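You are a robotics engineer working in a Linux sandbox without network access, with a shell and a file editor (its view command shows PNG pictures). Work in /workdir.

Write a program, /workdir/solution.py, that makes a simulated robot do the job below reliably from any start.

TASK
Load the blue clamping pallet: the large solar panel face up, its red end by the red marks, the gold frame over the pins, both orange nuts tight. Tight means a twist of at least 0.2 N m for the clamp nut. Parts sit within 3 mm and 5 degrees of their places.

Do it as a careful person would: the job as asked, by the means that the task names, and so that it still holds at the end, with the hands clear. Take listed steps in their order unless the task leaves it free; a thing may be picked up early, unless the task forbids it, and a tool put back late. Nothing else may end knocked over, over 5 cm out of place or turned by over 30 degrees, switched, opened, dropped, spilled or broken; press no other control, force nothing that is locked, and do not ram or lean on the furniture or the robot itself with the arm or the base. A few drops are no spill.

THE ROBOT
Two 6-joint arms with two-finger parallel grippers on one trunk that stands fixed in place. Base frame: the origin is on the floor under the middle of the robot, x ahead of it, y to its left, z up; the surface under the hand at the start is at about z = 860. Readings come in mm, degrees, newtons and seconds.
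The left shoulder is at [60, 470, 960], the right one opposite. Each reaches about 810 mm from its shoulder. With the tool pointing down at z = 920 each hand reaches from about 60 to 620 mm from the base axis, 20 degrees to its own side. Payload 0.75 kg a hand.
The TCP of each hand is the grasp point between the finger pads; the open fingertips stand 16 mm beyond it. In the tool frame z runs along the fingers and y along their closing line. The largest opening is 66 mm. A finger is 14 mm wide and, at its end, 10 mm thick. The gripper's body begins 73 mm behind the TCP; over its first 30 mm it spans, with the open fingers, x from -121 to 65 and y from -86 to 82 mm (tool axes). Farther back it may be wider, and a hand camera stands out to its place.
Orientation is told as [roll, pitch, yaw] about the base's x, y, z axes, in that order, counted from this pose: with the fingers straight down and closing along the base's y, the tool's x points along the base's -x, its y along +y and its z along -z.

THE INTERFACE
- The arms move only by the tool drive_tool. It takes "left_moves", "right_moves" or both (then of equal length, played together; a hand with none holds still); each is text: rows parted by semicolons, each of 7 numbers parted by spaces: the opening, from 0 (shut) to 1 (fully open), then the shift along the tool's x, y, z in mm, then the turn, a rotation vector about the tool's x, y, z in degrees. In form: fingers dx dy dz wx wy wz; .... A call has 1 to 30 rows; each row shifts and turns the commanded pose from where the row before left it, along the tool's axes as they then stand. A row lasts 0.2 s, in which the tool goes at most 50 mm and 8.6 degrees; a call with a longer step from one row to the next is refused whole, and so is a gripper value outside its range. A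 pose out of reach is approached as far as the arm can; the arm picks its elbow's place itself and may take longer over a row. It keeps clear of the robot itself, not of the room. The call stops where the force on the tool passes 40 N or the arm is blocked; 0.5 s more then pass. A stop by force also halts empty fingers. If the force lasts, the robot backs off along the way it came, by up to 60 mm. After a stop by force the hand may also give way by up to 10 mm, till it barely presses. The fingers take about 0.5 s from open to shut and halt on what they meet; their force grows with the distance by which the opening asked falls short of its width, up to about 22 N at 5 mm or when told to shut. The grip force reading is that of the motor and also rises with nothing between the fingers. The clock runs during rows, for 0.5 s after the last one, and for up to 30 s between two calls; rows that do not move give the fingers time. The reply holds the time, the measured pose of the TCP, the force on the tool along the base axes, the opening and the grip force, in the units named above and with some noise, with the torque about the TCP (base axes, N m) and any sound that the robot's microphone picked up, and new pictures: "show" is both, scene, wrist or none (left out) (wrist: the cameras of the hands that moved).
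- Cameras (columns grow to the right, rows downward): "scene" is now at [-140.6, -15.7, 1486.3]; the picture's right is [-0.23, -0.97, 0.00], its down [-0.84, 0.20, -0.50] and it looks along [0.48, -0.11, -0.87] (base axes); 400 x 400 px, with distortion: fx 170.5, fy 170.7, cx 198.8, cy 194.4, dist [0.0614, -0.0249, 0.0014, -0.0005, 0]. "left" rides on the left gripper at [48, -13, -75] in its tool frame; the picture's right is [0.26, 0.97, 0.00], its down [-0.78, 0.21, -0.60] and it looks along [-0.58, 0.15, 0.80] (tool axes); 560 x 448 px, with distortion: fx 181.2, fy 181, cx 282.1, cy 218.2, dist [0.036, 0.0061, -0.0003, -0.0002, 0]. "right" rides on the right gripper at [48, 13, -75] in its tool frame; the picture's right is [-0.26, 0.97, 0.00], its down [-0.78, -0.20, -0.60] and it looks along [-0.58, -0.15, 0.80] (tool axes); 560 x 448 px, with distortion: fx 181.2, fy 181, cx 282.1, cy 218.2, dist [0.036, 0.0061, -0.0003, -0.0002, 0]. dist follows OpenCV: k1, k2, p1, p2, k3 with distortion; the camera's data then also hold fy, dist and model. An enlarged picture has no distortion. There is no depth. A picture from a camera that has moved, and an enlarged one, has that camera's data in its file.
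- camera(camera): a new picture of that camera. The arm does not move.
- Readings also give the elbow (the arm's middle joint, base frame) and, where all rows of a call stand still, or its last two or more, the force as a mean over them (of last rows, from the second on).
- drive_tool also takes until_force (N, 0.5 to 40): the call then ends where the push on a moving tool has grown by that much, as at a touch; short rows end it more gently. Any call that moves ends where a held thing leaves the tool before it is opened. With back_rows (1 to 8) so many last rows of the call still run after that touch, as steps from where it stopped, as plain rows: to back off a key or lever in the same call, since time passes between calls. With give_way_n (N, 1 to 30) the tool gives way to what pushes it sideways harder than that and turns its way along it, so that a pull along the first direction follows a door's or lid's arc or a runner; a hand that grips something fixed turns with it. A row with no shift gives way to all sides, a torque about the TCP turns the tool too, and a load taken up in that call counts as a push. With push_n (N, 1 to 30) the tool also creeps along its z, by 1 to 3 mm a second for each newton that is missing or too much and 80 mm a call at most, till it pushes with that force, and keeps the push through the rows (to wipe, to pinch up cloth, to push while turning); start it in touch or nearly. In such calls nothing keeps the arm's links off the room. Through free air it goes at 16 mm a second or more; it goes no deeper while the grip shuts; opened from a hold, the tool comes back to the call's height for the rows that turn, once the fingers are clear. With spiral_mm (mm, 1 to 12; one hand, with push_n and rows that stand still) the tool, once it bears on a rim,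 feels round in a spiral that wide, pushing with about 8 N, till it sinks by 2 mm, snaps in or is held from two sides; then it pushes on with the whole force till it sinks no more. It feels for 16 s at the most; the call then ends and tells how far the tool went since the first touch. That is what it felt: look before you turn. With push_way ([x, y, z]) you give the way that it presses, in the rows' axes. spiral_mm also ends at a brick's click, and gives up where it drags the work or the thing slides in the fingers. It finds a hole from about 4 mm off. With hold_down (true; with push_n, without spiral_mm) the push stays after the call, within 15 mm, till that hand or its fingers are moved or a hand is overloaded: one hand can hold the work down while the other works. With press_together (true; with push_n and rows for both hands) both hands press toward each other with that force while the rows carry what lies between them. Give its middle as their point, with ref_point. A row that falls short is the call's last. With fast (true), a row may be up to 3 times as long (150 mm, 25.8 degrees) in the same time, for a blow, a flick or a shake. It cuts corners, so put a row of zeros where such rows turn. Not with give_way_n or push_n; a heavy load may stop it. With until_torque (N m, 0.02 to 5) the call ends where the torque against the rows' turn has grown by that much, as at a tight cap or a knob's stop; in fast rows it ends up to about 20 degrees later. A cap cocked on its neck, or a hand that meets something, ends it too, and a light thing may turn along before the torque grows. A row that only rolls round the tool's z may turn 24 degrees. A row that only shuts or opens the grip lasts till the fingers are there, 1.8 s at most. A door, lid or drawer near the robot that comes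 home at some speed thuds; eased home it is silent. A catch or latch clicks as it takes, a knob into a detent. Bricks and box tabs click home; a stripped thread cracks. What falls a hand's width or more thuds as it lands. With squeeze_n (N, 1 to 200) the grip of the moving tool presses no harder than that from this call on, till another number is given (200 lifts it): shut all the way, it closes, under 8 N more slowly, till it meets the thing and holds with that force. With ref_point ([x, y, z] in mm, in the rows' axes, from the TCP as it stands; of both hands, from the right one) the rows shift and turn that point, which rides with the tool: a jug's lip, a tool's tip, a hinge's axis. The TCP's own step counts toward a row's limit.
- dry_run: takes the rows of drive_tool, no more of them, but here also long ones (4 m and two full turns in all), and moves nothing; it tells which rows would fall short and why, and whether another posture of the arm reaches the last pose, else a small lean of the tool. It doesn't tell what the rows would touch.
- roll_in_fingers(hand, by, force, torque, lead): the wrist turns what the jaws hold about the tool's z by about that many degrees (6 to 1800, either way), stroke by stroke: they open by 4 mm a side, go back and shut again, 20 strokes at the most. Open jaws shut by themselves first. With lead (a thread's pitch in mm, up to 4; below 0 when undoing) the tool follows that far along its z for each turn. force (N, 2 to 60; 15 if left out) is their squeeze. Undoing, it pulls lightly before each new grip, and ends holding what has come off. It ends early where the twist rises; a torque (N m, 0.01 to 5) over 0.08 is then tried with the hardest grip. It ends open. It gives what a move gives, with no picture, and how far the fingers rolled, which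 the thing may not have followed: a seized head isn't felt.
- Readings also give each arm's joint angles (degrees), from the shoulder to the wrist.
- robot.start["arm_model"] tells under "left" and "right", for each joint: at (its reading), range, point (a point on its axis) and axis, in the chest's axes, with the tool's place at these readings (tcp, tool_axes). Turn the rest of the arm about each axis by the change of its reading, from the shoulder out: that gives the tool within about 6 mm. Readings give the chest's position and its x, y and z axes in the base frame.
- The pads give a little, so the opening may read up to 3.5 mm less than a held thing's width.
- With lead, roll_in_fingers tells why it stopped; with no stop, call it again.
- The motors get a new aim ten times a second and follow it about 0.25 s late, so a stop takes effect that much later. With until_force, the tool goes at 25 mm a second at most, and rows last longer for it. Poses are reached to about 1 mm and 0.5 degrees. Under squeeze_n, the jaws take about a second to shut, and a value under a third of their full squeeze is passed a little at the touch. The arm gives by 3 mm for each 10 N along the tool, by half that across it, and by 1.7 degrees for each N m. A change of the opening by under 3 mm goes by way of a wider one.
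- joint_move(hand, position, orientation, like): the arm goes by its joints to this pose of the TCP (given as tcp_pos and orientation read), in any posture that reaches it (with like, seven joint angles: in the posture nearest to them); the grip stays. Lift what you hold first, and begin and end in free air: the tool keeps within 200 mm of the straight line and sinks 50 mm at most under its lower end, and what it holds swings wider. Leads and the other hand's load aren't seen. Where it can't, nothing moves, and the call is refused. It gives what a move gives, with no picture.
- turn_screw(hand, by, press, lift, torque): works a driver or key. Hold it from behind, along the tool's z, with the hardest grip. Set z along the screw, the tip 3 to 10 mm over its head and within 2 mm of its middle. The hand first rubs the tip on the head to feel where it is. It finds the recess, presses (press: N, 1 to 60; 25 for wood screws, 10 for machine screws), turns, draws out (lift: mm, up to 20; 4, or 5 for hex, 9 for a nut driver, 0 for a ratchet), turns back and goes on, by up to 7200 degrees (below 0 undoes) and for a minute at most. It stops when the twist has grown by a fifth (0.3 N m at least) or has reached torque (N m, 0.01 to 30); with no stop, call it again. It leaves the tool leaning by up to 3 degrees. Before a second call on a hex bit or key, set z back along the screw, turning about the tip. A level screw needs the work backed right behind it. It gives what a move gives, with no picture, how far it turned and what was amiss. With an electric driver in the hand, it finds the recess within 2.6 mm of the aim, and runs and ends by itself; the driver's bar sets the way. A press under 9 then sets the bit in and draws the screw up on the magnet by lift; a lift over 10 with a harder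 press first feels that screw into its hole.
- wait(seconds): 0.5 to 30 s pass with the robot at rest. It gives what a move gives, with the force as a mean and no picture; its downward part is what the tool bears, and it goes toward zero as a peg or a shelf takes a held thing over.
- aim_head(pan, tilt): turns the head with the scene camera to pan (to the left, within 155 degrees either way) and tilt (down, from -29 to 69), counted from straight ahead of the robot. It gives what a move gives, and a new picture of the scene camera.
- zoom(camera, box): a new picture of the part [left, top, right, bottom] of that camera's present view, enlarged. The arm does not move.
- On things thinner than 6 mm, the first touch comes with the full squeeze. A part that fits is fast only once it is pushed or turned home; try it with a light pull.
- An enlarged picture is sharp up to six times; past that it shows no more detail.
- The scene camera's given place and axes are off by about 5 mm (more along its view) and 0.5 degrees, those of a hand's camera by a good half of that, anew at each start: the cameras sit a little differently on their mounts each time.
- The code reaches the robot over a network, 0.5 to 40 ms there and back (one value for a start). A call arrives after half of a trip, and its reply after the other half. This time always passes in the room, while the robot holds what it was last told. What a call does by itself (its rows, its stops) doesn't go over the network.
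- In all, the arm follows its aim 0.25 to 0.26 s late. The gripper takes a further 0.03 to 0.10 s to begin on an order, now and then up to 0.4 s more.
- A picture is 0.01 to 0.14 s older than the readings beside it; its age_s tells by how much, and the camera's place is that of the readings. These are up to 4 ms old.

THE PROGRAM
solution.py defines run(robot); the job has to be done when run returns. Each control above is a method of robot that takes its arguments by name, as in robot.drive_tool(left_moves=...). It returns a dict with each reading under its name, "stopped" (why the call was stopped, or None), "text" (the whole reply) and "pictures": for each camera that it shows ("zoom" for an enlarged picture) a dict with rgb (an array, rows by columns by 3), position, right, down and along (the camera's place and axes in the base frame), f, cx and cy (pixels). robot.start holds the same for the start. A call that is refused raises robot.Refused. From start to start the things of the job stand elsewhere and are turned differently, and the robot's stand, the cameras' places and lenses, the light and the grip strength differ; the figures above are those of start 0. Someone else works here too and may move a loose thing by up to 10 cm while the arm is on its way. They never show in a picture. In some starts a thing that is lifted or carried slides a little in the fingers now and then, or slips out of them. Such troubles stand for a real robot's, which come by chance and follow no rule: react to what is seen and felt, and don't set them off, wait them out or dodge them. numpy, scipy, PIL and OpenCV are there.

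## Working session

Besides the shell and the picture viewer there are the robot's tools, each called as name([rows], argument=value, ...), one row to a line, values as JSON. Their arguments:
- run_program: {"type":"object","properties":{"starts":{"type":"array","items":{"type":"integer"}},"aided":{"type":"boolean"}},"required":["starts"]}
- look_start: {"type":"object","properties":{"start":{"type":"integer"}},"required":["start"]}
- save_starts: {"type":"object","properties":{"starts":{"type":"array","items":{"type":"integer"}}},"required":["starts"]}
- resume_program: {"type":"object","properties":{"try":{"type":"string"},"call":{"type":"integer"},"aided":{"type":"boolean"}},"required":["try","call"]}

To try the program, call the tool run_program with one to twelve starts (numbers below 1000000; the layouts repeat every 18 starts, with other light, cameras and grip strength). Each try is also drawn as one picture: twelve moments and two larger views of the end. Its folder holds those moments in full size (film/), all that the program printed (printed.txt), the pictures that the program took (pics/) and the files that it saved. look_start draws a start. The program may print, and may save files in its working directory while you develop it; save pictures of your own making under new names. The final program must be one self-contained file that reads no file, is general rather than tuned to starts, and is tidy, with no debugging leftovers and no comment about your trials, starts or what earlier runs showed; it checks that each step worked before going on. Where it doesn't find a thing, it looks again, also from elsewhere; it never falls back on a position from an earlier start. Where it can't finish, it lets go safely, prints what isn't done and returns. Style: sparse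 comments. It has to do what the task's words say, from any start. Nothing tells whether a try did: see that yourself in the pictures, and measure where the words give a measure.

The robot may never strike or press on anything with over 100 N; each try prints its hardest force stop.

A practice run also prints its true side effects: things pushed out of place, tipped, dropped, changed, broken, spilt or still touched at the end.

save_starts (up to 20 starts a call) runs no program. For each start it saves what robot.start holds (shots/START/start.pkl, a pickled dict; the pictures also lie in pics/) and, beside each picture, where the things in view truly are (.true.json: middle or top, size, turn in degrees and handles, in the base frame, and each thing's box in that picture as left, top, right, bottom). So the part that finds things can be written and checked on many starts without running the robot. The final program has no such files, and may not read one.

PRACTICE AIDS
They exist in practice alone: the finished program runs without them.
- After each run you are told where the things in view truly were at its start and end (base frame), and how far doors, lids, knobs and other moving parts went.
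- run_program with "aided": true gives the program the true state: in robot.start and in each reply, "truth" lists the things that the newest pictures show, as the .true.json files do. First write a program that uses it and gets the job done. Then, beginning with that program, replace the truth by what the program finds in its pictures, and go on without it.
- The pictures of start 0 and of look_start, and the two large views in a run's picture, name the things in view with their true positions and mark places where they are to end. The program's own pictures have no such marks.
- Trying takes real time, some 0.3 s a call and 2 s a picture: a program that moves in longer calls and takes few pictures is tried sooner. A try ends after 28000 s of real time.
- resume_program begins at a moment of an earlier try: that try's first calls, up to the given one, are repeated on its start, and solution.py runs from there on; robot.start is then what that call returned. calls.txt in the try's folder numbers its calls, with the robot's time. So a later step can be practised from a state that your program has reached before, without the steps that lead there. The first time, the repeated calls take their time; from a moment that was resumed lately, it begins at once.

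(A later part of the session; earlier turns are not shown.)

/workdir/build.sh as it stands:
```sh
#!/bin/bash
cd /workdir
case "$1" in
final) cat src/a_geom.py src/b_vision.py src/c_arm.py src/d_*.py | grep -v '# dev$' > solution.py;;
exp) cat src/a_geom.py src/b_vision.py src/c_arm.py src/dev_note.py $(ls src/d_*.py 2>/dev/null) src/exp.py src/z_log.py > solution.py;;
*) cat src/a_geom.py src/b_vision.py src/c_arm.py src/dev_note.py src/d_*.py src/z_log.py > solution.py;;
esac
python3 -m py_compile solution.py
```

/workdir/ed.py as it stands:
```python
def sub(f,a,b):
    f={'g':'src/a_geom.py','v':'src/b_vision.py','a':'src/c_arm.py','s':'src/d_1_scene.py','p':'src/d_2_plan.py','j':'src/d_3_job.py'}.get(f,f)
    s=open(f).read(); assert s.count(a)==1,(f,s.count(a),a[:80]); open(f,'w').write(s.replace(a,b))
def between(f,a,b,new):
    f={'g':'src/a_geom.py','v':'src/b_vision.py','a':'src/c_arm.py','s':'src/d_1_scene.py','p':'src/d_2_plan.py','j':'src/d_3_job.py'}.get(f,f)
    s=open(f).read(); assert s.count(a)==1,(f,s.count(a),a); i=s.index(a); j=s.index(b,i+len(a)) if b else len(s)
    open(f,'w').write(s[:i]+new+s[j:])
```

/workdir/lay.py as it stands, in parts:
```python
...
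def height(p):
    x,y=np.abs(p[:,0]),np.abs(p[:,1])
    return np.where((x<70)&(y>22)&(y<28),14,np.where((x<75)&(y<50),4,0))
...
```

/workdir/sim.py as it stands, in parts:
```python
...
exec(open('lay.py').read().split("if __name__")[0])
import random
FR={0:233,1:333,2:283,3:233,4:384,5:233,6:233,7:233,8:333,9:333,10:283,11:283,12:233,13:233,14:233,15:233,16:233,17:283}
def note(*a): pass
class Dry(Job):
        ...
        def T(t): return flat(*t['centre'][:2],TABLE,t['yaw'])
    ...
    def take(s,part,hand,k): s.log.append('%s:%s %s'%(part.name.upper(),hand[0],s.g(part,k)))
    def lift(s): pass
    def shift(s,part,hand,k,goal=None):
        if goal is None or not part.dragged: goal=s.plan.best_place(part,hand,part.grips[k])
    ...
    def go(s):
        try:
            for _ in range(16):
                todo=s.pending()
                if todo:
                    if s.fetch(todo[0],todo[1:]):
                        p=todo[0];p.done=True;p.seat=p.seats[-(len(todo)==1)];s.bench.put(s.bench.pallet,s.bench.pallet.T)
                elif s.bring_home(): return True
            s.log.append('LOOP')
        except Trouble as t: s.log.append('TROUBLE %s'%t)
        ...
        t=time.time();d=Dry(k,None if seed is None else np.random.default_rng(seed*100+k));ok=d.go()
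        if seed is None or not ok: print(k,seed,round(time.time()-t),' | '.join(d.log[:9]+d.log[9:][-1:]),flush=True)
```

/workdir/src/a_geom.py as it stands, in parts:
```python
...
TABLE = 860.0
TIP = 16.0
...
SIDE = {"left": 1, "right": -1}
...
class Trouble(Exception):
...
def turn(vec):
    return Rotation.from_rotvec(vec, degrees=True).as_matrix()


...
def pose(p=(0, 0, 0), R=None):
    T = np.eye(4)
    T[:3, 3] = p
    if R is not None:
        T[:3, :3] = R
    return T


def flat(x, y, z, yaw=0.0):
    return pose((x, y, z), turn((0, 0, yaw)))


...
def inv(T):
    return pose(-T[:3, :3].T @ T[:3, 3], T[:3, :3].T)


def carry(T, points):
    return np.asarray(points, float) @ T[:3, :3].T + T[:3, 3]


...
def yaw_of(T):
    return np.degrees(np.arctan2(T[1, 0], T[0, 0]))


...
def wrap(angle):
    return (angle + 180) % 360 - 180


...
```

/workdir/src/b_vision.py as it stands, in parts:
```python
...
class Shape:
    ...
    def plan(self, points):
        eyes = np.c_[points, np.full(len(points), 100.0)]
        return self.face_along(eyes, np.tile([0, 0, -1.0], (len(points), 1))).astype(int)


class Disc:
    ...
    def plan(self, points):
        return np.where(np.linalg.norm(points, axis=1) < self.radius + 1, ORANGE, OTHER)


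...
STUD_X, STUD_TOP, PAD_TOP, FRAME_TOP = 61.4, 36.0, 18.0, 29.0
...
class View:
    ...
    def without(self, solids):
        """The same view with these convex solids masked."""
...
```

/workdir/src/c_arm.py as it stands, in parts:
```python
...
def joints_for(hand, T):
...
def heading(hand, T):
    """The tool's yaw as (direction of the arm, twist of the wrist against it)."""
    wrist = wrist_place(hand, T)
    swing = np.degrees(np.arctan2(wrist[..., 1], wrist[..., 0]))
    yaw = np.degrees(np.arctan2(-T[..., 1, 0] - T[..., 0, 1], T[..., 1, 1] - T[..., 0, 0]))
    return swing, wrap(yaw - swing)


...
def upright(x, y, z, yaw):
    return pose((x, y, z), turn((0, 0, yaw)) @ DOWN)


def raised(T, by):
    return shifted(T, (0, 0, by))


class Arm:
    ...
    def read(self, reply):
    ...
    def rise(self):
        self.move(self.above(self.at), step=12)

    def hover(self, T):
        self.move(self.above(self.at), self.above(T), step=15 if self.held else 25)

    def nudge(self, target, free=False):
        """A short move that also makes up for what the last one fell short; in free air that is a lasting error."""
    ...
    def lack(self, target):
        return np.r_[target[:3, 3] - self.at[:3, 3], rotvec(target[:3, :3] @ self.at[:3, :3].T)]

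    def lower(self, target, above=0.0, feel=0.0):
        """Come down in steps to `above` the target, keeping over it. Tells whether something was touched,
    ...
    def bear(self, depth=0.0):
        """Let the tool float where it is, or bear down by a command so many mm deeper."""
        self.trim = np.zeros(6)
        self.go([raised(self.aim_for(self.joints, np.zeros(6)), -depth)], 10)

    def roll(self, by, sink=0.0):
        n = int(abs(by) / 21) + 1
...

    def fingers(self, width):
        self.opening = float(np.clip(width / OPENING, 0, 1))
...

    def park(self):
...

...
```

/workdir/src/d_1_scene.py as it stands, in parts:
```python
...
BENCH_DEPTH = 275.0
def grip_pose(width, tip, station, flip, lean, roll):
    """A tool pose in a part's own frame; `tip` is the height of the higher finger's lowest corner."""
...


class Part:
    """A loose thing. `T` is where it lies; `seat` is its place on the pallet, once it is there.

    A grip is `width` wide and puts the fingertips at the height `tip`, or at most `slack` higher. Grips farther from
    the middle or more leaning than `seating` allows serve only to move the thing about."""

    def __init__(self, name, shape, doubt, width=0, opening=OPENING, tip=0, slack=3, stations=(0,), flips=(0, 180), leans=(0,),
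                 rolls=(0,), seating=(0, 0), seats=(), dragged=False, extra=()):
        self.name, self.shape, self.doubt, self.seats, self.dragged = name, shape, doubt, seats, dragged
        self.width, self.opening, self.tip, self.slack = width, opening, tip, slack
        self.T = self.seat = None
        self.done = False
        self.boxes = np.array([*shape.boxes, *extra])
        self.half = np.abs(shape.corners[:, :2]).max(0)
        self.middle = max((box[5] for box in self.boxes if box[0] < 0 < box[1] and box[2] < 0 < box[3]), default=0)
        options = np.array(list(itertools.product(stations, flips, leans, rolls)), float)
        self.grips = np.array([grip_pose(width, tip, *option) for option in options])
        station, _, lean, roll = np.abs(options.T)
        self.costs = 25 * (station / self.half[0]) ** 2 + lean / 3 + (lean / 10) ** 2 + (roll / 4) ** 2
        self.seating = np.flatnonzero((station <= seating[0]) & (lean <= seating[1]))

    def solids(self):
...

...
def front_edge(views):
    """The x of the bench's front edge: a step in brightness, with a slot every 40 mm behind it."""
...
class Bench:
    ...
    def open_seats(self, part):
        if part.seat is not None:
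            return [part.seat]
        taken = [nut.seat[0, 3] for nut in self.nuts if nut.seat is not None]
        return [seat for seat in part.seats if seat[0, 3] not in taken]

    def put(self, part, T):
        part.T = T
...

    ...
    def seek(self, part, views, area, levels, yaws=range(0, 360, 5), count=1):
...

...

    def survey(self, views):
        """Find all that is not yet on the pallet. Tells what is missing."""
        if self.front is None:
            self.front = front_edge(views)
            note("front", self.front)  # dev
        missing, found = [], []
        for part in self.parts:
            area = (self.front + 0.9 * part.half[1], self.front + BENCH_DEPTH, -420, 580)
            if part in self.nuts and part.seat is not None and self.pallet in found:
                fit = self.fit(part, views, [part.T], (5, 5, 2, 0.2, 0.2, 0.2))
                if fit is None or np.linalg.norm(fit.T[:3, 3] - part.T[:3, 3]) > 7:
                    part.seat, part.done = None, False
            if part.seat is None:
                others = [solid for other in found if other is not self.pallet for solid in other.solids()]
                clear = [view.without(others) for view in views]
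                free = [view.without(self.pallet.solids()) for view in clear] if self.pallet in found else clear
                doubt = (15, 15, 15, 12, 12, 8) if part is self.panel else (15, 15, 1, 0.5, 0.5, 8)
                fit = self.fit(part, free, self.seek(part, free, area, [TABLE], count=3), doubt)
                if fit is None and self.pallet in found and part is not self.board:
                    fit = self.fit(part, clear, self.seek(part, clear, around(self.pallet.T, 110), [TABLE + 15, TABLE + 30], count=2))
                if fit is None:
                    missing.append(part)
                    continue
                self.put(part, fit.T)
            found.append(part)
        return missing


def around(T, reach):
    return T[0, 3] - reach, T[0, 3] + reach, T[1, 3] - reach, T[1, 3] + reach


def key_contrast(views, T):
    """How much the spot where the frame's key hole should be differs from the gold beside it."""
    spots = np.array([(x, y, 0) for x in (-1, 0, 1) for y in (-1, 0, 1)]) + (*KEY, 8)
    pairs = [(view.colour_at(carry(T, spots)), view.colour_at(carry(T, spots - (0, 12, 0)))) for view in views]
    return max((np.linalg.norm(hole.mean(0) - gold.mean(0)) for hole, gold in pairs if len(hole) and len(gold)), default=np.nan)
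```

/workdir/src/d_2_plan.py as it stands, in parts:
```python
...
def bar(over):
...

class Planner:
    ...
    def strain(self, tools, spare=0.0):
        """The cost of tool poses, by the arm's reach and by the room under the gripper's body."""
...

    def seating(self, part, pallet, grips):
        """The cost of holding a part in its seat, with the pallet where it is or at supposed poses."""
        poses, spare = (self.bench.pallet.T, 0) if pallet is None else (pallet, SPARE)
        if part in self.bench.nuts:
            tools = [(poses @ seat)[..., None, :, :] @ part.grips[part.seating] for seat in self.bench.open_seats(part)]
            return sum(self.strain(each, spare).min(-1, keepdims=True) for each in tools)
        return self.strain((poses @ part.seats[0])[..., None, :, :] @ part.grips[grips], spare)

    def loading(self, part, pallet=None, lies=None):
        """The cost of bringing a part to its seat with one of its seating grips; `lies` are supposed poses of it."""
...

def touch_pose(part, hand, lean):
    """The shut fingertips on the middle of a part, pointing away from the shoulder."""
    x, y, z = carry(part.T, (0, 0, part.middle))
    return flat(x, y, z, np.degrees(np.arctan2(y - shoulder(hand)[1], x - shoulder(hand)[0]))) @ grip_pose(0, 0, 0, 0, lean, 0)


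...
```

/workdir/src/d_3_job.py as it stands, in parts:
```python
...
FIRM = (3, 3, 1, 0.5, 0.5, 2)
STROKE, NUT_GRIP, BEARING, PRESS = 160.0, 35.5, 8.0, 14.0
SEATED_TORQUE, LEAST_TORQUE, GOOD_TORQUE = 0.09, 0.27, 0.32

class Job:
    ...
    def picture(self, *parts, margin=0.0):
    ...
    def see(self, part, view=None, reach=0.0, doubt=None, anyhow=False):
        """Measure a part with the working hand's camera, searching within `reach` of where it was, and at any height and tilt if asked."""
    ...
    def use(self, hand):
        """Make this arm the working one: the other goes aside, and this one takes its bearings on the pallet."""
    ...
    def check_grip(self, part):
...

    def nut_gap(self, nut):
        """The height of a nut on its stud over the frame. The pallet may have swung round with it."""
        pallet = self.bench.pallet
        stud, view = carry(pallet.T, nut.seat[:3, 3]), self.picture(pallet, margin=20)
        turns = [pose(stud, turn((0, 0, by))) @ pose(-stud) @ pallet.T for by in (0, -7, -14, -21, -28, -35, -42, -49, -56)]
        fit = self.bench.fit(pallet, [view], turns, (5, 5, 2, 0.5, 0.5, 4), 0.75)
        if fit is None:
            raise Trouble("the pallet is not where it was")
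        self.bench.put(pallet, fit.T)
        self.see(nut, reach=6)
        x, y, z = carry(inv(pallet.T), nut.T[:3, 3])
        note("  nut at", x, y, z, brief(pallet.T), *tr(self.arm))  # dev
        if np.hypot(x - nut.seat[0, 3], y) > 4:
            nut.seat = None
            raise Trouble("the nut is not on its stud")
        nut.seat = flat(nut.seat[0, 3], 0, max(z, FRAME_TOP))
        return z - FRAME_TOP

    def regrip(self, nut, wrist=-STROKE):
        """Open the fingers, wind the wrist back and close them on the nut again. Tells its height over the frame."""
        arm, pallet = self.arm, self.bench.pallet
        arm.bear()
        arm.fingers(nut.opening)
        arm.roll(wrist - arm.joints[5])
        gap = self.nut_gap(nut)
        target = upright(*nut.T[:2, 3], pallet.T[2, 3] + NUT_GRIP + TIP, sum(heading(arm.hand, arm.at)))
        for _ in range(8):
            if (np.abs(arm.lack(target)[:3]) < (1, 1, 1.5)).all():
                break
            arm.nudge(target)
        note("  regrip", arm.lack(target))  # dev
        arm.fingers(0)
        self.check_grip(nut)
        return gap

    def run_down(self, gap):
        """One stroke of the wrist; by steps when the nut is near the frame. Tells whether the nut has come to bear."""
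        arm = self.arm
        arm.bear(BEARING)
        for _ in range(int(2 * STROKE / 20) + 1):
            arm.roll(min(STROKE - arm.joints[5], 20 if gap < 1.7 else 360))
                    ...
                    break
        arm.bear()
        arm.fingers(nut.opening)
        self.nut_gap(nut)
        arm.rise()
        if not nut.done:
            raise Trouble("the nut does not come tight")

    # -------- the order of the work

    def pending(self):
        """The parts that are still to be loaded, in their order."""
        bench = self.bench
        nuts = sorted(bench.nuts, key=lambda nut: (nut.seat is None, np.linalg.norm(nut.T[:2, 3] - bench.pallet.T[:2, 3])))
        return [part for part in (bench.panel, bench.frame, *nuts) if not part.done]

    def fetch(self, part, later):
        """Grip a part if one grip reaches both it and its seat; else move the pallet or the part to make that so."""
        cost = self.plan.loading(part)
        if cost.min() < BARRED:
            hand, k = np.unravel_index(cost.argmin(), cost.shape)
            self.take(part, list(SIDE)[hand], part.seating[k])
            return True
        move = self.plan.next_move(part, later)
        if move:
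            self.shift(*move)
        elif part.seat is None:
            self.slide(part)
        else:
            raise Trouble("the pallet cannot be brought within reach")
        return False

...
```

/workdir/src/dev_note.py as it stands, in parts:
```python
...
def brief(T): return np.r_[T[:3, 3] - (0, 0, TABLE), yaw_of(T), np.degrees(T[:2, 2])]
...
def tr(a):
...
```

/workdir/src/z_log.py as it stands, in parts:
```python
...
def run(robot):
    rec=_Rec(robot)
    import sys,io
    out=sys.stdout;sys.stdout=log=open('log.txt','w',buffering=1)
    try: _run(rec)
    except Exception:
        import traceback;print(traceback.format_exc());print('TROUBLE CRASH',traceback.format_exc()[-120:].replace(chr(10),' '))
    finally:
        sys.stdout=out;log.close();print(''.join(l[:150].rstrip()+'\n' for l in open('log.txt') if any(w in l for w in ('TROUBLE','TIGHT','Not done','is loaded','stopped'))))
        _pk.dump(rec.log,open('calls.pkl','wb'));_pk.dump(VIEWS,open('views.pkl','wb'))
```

```bash
cd /workdir
python3 - <<'E'
from ed import *
sub('s','        self.done = False\n','        self.down = self.done = False\n')
sub('s','''    A grip is `width` wide''','''    A nut is `down` when it has been run down its stud, and `done` when it is tight. A grip is `width` wide''')
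between('s','    def survey(self, views):','\n\ndef around','''    def survey(self, views):
        """Find all that is not yet on the pallet. Tells what is missing."""
        if self.front is None:
            self.front = front_edge(views)
            note("front", self.front)  # dev
        missing, found = [], []
        for part in self.parts:
            if part in self.nuts and part.seat is not None and self.pallet in found:
                fit = self.fit(part, views, [part.T], (5, 5, 2, 0.2, 0.2, 0.2))
                if fit is None or np.linalg.norm(fit.T[:3, 3] - part.T[:3, 3]) > 7:
                    part.seat, part.down, part.done = None, False, False
            if part.seat is None and not self.find(part, views, found):
                missing.append(part)
            else:
                found.append(part)
        return missing

    def find(self, part, views, found):
        """Search the bench for a part, then the top of the pallet, where it may have fallen."""
        area = (self.front - 10, self.front + BENCH_DEPTH, -420, 580)
        others = [p for p in self.parts if p is not self.pallet and (p in self.nuts and p.seat is not None or p in found and p.seat is None)]
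        clear = [view.without([solid for other in others for solid in other.solids()]) for view in views]
        free = [view.without(self.pallet.solids()) for view in clear] if self.pallet in found else clear
        doubt = (15, 15, 15, 12, 12, 8) if part is self.panel else (15, 15, 1, 0.5, 0.5, 8)
        fit = self.fit(part, free, self.seek(part, free, area, [TABLE], count=3), doubt)
        if fit is None and self.pallet in found and part is not self.board:
            fit = self.fit(part, clear, self.seek(part, clear, around(self.pallet.T, 110), [TABLE + 15, TABLE + 30], count=2))
        if fit:
            self.put(part, fit.T)
            if part in self.nuts and self.frame.done:
                x, y, z = carry(inv(self.pallet.T), fit.T[:3, 3])
                for seat in self.open_seats(part):
                    if np.hypot(x - seat[0, 3], y) < 7 and z > FRAME_TOP - 6:
                        part.seat = seat
        return fit is not None
''')
sub('p','''BODY = ''','''BRACES = np.array([grip_pose(0, 4, 0, flip, 52, 0) for flip in (0, -25, 25)])
BODY = ''')
sub('p','''        if part in self.bench.nuts:
            tools''','''        if part.down:
            tools = (poses @ part.seat)[..., None, :, :] @ part.grips[grips]
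            facing = np.sign(part.seat[0, 3]) * part.grips[grips, 0, 0]
            return self.strain(tools, spare) + bar(facing - 0.1) + self.bracing(part, poses, spare).min(-1, keepdims=True)[..., ::-1, :]
        if part in self.bench.nuts:
            tools''')
sub('p','''    def seating(self, part, pallet, grips):''','''    def bracing(self, nut, poses, spare=0.0):
        """The cost of steadying the pallet against a nut's twist; the hand must come from its own side."""
        tools = poses[..., None, :, :] @ braces(nut)
        across = np.stack([-SIDE[hand] * tools[..., 1, 2] for hand in SIDE], -2)
        return self.strain(tools, spare) + bar(100 * (0.5 - across)) - 20 * (across - 0.8) + (0, 8, 8)

    def seating(self, part, pallet, grips):''')
sub('p','''def touch_pose(''','''def braces(nut):
    """Tool poses on the pallet that straddle the other nut and lean well away from this one."""
    return flat(-nut.seat[0, 3], 0, FRAME_TOP, 0 if nut.seat[0, 3] > 0 else 180) @ BRACES


def touch_pose(''')
sub('j','''STROKE, NUT_GRIP, BEARING, PRESS = 160.0, 35.5, 8.0, 14.0
SEATED_TORQUE, LEAST_TORQUE, GOOD_TORQUE = 0.09, 0.27, 0.32''','''STROKE, NUT_GRIP = 160.0, 35.0
SEATED_TORQUE, LEAST_TORQUE, GOOD_TORQUE = 0.09, 0.25, 0.34''')
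between('j','    def nut_gap(self, nut):','    # -------- the order','''    def nut_gap(self, nut):
        """The height of a nut on its stud over the frame. The pallet may have swung round with it."""
        pallet = self.bench.pallet
        stud, view = carry(pallet.T, nut.seat[:3, 3]), self.picture(pallet, margin=20)
        turns = [pose(stud, turn((0, 0, by))) @ pose(-stud) @ pallet.T for by in (0, -7, -14, -21, -28)]
        fit = self.bench.fit(pallet, [view], turns, (5, 5, 2, 0.5, 0.5, 4), 0.75)
        if fit is None:
            raise Trouble("the pallet is not where it was")
        self.bench.put(pallet, fit.T)
        self.see(nut, reach=6)
        x, y, z = carry(inv(pallet.T), nut.T[:3, 3])
        note("  nut at", x, y, z, brief(pallet.T), *tr(self.arm))  # dev
        if np.hypot(x - nut.seat[0, 3], y) > 4:
            raise Trouble("the nut is not on its stud")
        nut.seat = flat(nut.seat[0, 3], 0, max(z, FRAME_TOP))
        return z - FRAME_TOP

    def wind_back(self, nut, wrist):
        self.arm.bear()
        self.arm.fingers(nut.opening)
        self.arm.roll(wrist - self.arm.joints[5])

    def regrip(self, nut, height):
        """Close the open fingers on a nut again, with their tips at this height."""
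        arm = self.arm
        target = upright(*nut.T[:2, 3], height + TIP, sum(heading(arm.hand, arm.at)))
        for _ in range(8):
            if (np.abs(arm.lack(target)[:3]) < (1, 1, 1.5)).all():
                break
            arm.nudge(target)
        note("  regrip", arm.lack(target))  # dev
        arm.bear()
        arm.fingers(0)
        self.check_grip(nut)

    def run_down(self, gap):
        """One stroke of the wrist; by steps when the nut is near the frame. Tells whether the nut has come to bear."""
        arm = self.arm
        arm.bear(8)
        for _ in range(int(2 * STROKE / 20) + 1):
            arm.roll(min(STROKE - arm.joints[5], 20 if gap < 1.7 else 360))
            if arm.torque - np.median(arm.idle_torques) > SEATED_TORQUE:
                return True
            arm.idle_torques.append(arm.torque)
            if arm.joints[5] > STROKE - 5:
                break
        return False

    def screw(self, nut):
        """Run the gripped nut down its stud till it is about to bear on the frame."""
        arm, gap = self.arm, nut.seat[2, 3] - FRAME_TOP
        arm.held = None
        for stroke in range(14):
            bears = self.run_down(gap)
            self.wind_back(nut, -STROKE)
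            gap = self.nut_gap(nut)
            if gap < (1.6 if bears else 0.9):
                nut.down = True
                arm.rise()
                return
            self.regrip(nut, self.bench.pallet.T[2, 3] + NUT_GRIP + 0.5 * gap)
            if stroke >= 3 and gap > 5.5:
                arm.held, arm.held_at, nut.seat = nut, inv(arm.at) @ nut.T, None
                raise Trouble("the nut does not take the thread")
        raise Trouble("the nut does not run down")

    def brace(self, nut, hand):
        """Steady the pallet with the other hand, its fingers loosely round the other nut, and hand over to this one."""
        pallet, other = self.bench.pallet, next(name for name in SIDE if name != hand)
        self.use(hand)
        stands = pallet.T
        arm = self.use(other)
        grip = braces(nut)[self.plan.bracing(nut, pallet.T)[list(SIDE).index(other)].argmin()]
        arm.opening = 1.0
        arm.hover(raised(pallet.T @ grip, 45))
        self.see(pallet, reach=20, doubt=pallet.doubt)
        arm.lower(pallet.T @ grip, 22)
        self.see(pallet, doubt=pallet.doubt)
        arm.lower(pallet.T @ grip, 0, 3)
        arm.bear()
        arm.fingers(0)
        note("  BRACE", other, arm.width, arm.lack(pallet.T @ grip), arm.force)  # dev
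        if arm.width < 20:
            raise Trouble("the pallet is not held")
        arm.fingers(arm.width + 4)
        self.arm = self.arms[hand]
        self.bench.put(pallet, stands)

    def tighten(self, nut):
        """Twist the gripped nut till the wrist feels enough torque, keeping the gripper's long side from the other hand."""
        arm, pallet = self.arm, self.bench.pallet
        arm.held = None
        toward = yaw_of(pallet.T) + (180 if nut.seat[0, 3] > 0 else 0)
        facing = wrap(arm.joints[5] + sum(heading(arm.hand, arm.at)) - toward)
        first, last = np.clip((facing - 300, facing - 60) if facing > 0 else (facing + 60, facing + 300), -STROKE, STROKE)
        for _ in range(12):
            self.wind_back(nut, first - 10)
            for _ in range(2):
                arm.roll(5)
                arm.idle_torques.append(arm.torque)
            self.see(nut, reach=6)
            self.regrip(nut, nut.T[2, 3] + NUT_GRIP - FRAME_TOP)
            torques, widths = [0.0], []
            while arm.joints[5] < last - 5 and len(torques) < 40:
                arm.roll(min(last - arm.joints[5], 6 if torques[-1] > 0.17 else 20))
                torques.append(arm.torque - np.median(arm.idle_torques))
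                widths.append(arm.width)
                note("   twist", "%.0f T %.2f e %.1f w %.1f tip %.1f" % (arm.joints[5], torques[-1], wrap(joints_for(arm.hand, arm.aim)[5] - arm.joints[5]), arm.width, arm.at[2, 3] - TIP - nut.T[2, 3]), *tr(arm)[1:])  # dev
            reached = np.mean(sorted(torques)[-3:])
            note("TIGHT", reached, np.ptp(widths), np.median(arm.idle_torques))  # dev
            if reached > GOOD_TORQUE or reached > LEAST_TORQUE and np.ptp(widths) > 0.7:
                nut.done = True
                break
        arm.bear()
        arm.fingers(nut.opening)
        arm.rise()
        for each in self.arms.values():
            each.park()
        self.arm = None
        if not nut.done:
            raise Trouble("the nut does not come tight")

''')
sub('j','''        nuts = sorted(bench.nuts, key=lambda nut: (nut.seat is None, np.linalg.norm(nut.T[:2, 3] - bench.pallet.T[:2, 3])))
''','''        if all(nut.down for nut in bench.nuts):
            nuts = sorted(bench.nuts, key=lambda nut: self.plan.loading(nut).min())
        else:
            nuts = sorted(bench.nuts, key=lambda nut: (nut.down, nut.seat is None, np.linalg.norm(nut.T[:2, 3] - bench.pallet.T[:2, 3])))
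''')
sub('j','''            self.take(part, list(SIDE)[hand], part.seating[k])
            return True''','''            if part.down:
                self.brace(part, list(SIDE)[hand])
            self.take(part, list(SIDE)[hand], part.seating[k])
            return True''')
sub('j','''            if part.seat is not None:
                self.screw(part)''','''            if part.down:
                self.tighten(part)
            elif part.seat is not None:
                self.screw(part)''')
sub('sim.py',"p=todo[0];p.done=True;p.seat=p.seats[-(len(todo)==1)];","p=todo[0];p.done=p.down or p.name!='nut';p.down=p.name=='nut';p.seat=s.bench.open_seats(p)[0];p.seat=flat(p.seat[0,3],0,min(29,p.seat[2,3]));")
sub('sim.py',"    def lift(s): pass","    def lift(s): pass\n    def brace(s,n,h): s.log.append('B%d'%s.plan.bracing(n,s.bench.pallet.T)[1-list(SIDE).index(h)].argmin())")
sub('sim.py',"range(16)","range(20)")
sub('sim.py',"d.log[:9]+d.log[9:][-1:]","d.log[int(os.environ.get('SKIP',0)):]")
sub('sim.py',"import random","import os")
sub('src/z_log.py',"print(''.join(l[:150].rstrip()+'\\n' for l in open('log.txt') if any(w in l for w in ('TROUBLE','TIGHT','Not done','is loaded','stopped'))))",
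"L=open('log.txt').read().splitlines();T=[l.replace('TROUBLE the ','')[:60] for l in L if 'TROUBLE' in l];print(len(T),'troubles:',' | '.join(T[:4]),'||',L[-1][:90])")
E
./build.sh; python3 sim.py 0 | sed 's/.*FRAME[^|]*|//' | cut -c1-250
```

```text
 pallet:l -35/0/0 ->348,47,+45 | NUT:l +0/0/0 | NUT:l +0/0/0 | B2 | NUT:l +0/0/0 | B2 | NUT:r +0/0/0 | pallet:r -35/10/0 ->358,-72,-30
 NUT:l +0/0/0 | NUT:l +0/0/0 | B0 | NUT:l +0/0/0 | pallet:l -35/0/0 ->398,18,+15 | B0 | NUT:r +0/0/0 | pallet:l -35/0/0 ->428,38,+15
 pallet:l +35/0/0 ->398,96,-15 | NUT:l +0/0/0 | NUT:l +0/0/0 | B0 | NUT:l +0/0/0 | pallet:l +35/0/0 ->368,16,+30 | B0 | NUT:r +0/0/0 | pallet:l +35/20/0 ->498,56,+0
 pallet:l -35/0/0 ->358,53,+45 | NUT:l +0/0/0 | NUT:l +0/0/0 | B2 | NUT:l +0/0/0 | B2 | NUT:r +0/0/0 | pallet:r -35/10/0 ->368,-66,-15
 pallet:l +35/10/0 ->479,151,+30 | NUT:l +0/0/0 | NUT:l +0/0/0 | B0 | NUT:l +0/0/0 | pallet:l +35/0/0 ->479,91,-105 | B1 | NUT:l +0/0/0 | pallet:l +35/36/0 ->529,31,+74 | pallet:r +35/36/0 ->549,1,+45
 NUT:l +0/0/0 | NUT:l +0/0/0 | B0 | NUT:r +0/0/0 | B0 | NUT:l +0/0/0
 pallet:l +35/0/0 ->328,78,-30 | NUT:l +0/0/0 | NUT:l +0/0/0 | B0 | NUT:l +0/0/0 | B0 | NUT:r +0/0/0 | pallet:l +35/0/0 ->338,28,+30
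 pallet:l -35/0/0 ->328,78,-30 | NUT:l +0/0/0 | NUT:l +0/0/0 | B0 | NUT:l +0/0/0 | B0 | NUT:r +0/0/0 | pallet:l -35/0/0 ->318,-21,+30
 pallet:l -35/10/0 ->438,105,-60 | NUT:l +0/0/0 | NUT:l +0/0/0 | B2 | NUT:l +0/0/0 | pallet:l +35/0/0 ->438,75,-105 | B0 | NUT:l +0/0/0 | pallet:l +35/36/0 ->458,-34,+75 | pallet:r +35/10/0 ->468,-74,+75
 pallet:l -35/0/0 ->408,154,+0 | NUT:l +0/0/0 | NUT:l +0/0/0 | B0 | NUT:l +0/0/0 | pallet:l -35/0/0 ->448,174,+105 | B2 | NUT:l +0/0/0 | pallet:l -35/10/0 ->478,64,+0
 pallet:l -35/0/0 ->398,95,+45 | NUT:l +0/0/0 | NUT:l +0/0/0 | B0 | NUT:l +0/0/0 | pallet:l +35/0/0 ->368,35,+45 | B0 | NUT:r +0/0/0 | pallet:l -35/0/0 ->418,15,-105 | pallet:l -35/0/0 ->418,25,-30
 pallet:l -35/0/0 ->388,105,-30 | NUT:l +0/0/0 | NUT:l +0/0/0 | B0 | NUT:l +0/0/0 | pallet:l -35/0/0 ->358,45,+30 | B0 | NUT:r +0/0/0
 pallet:l +35/0/0 ->388,82,+30 | NUT:l +0/0/0 | NUT:l +0/0/0 | B2 | NUT:l +0/0/0 | pallet:l -35/0/0 ->378,92,-105 | B0 | NUT:l +0/0/0 | pallet:l +35/0/0 ->408,52,+75
 pallet:l -35/0/0 ->358,58,+75 | NUT:l +0/0/0 | NUT:l +0/0/0 | B2 | NUT:l +0/0/0 | B2 | NUT:r +0/0/0 | pallet:l -35/0/0 ->368,-21,-75
 pallet:l +35/0/0 ->358,82,-45 | NUT:l +0/0/0 | NUT:l +0/0/0 | B0 | NUT:l +0/0/0 | pallet:l +35/0/0 ->328,32,+30 | B0 | NUT:r +0/0/0 | pallet:l +35/0/0 ->388,32,+15
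 pallet:l -35/0/0 ->358,56,+30 | NUT:l +0/0/0 | NUT:l +0/0/0 | B2 | NUT:l +0/0/0 | B2 | NUT:r +0/0/0 | pallet:r -35/10/0 ->398,-73,+29
 NUT:l +0/0/0 | NUT:l +0/0/0 | B2 | NUT:l +0/0/0 | pallet:l -35/0/0 ->378,127,-105 | B0 | NUT:l +0/0/0 | pallet:l -35/0/0 ->378,117,+105
 pallet:l -35/0/0 ->378,114,-15 | NUT:l +0/0/0 | NUT:l +0/0/0 | B0 | NUT:l +0/0/0 | pallet:l -35/0/0 ->358,14,+15 | B0 | NUT:r +0/0/0 | pallet:l -35/10/0 ->428,4,+0
```

```bash
cd /workdir && ls && wc -l src/*.py solution.py && cat build.sh
```

```text
__pycache__
ba.py
ba2.py
ba3.py
build.sh
dv.py
ed.py
jl.py
kin.py
lag.py
lay.py
lg.sh
map.py
mont.py
pics
pl.py
refine.py
runs
s2.py
s3.py
shots
show.py
sim.py
solution.py
src
start0
sv.py
sysid.py
t1.py
t2.py
t3.py
tab.py
tmp
tt.py
tz.py
   101 src/a_geom.py
   292 src/b_vision.py
   253 src/c_arm.py
   177 src/d_1_scene.py
   180 src/d_2_plan.py
   506 src/d_3_job.py
    15 src/dev_note.py
    40 src/exp.py
    28 src/z_log.py
  1552 solution.py
  3144 total
#!/bin/bash
cd /workdir
case "$1" in
final) cat src/a_geom.py src/b_vision.py src/c_arm.py src/d_*.py | grep -v '# dev$' > solution.py;;
exp) cat src/a_geom.py src/b_vision.py src/c_arm.py src/dev_note.py $(ls src/d_*.py 2>/dev/null) src/exp.py src/z_log.py > solution.py;;
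*) cat src/a_geom.py src/b_vision.py src/c_arm.py src/dev_note.py src/d_*.py src/z_log.py > solution.py;;
esac
python3 -m py_compile solution.py
```

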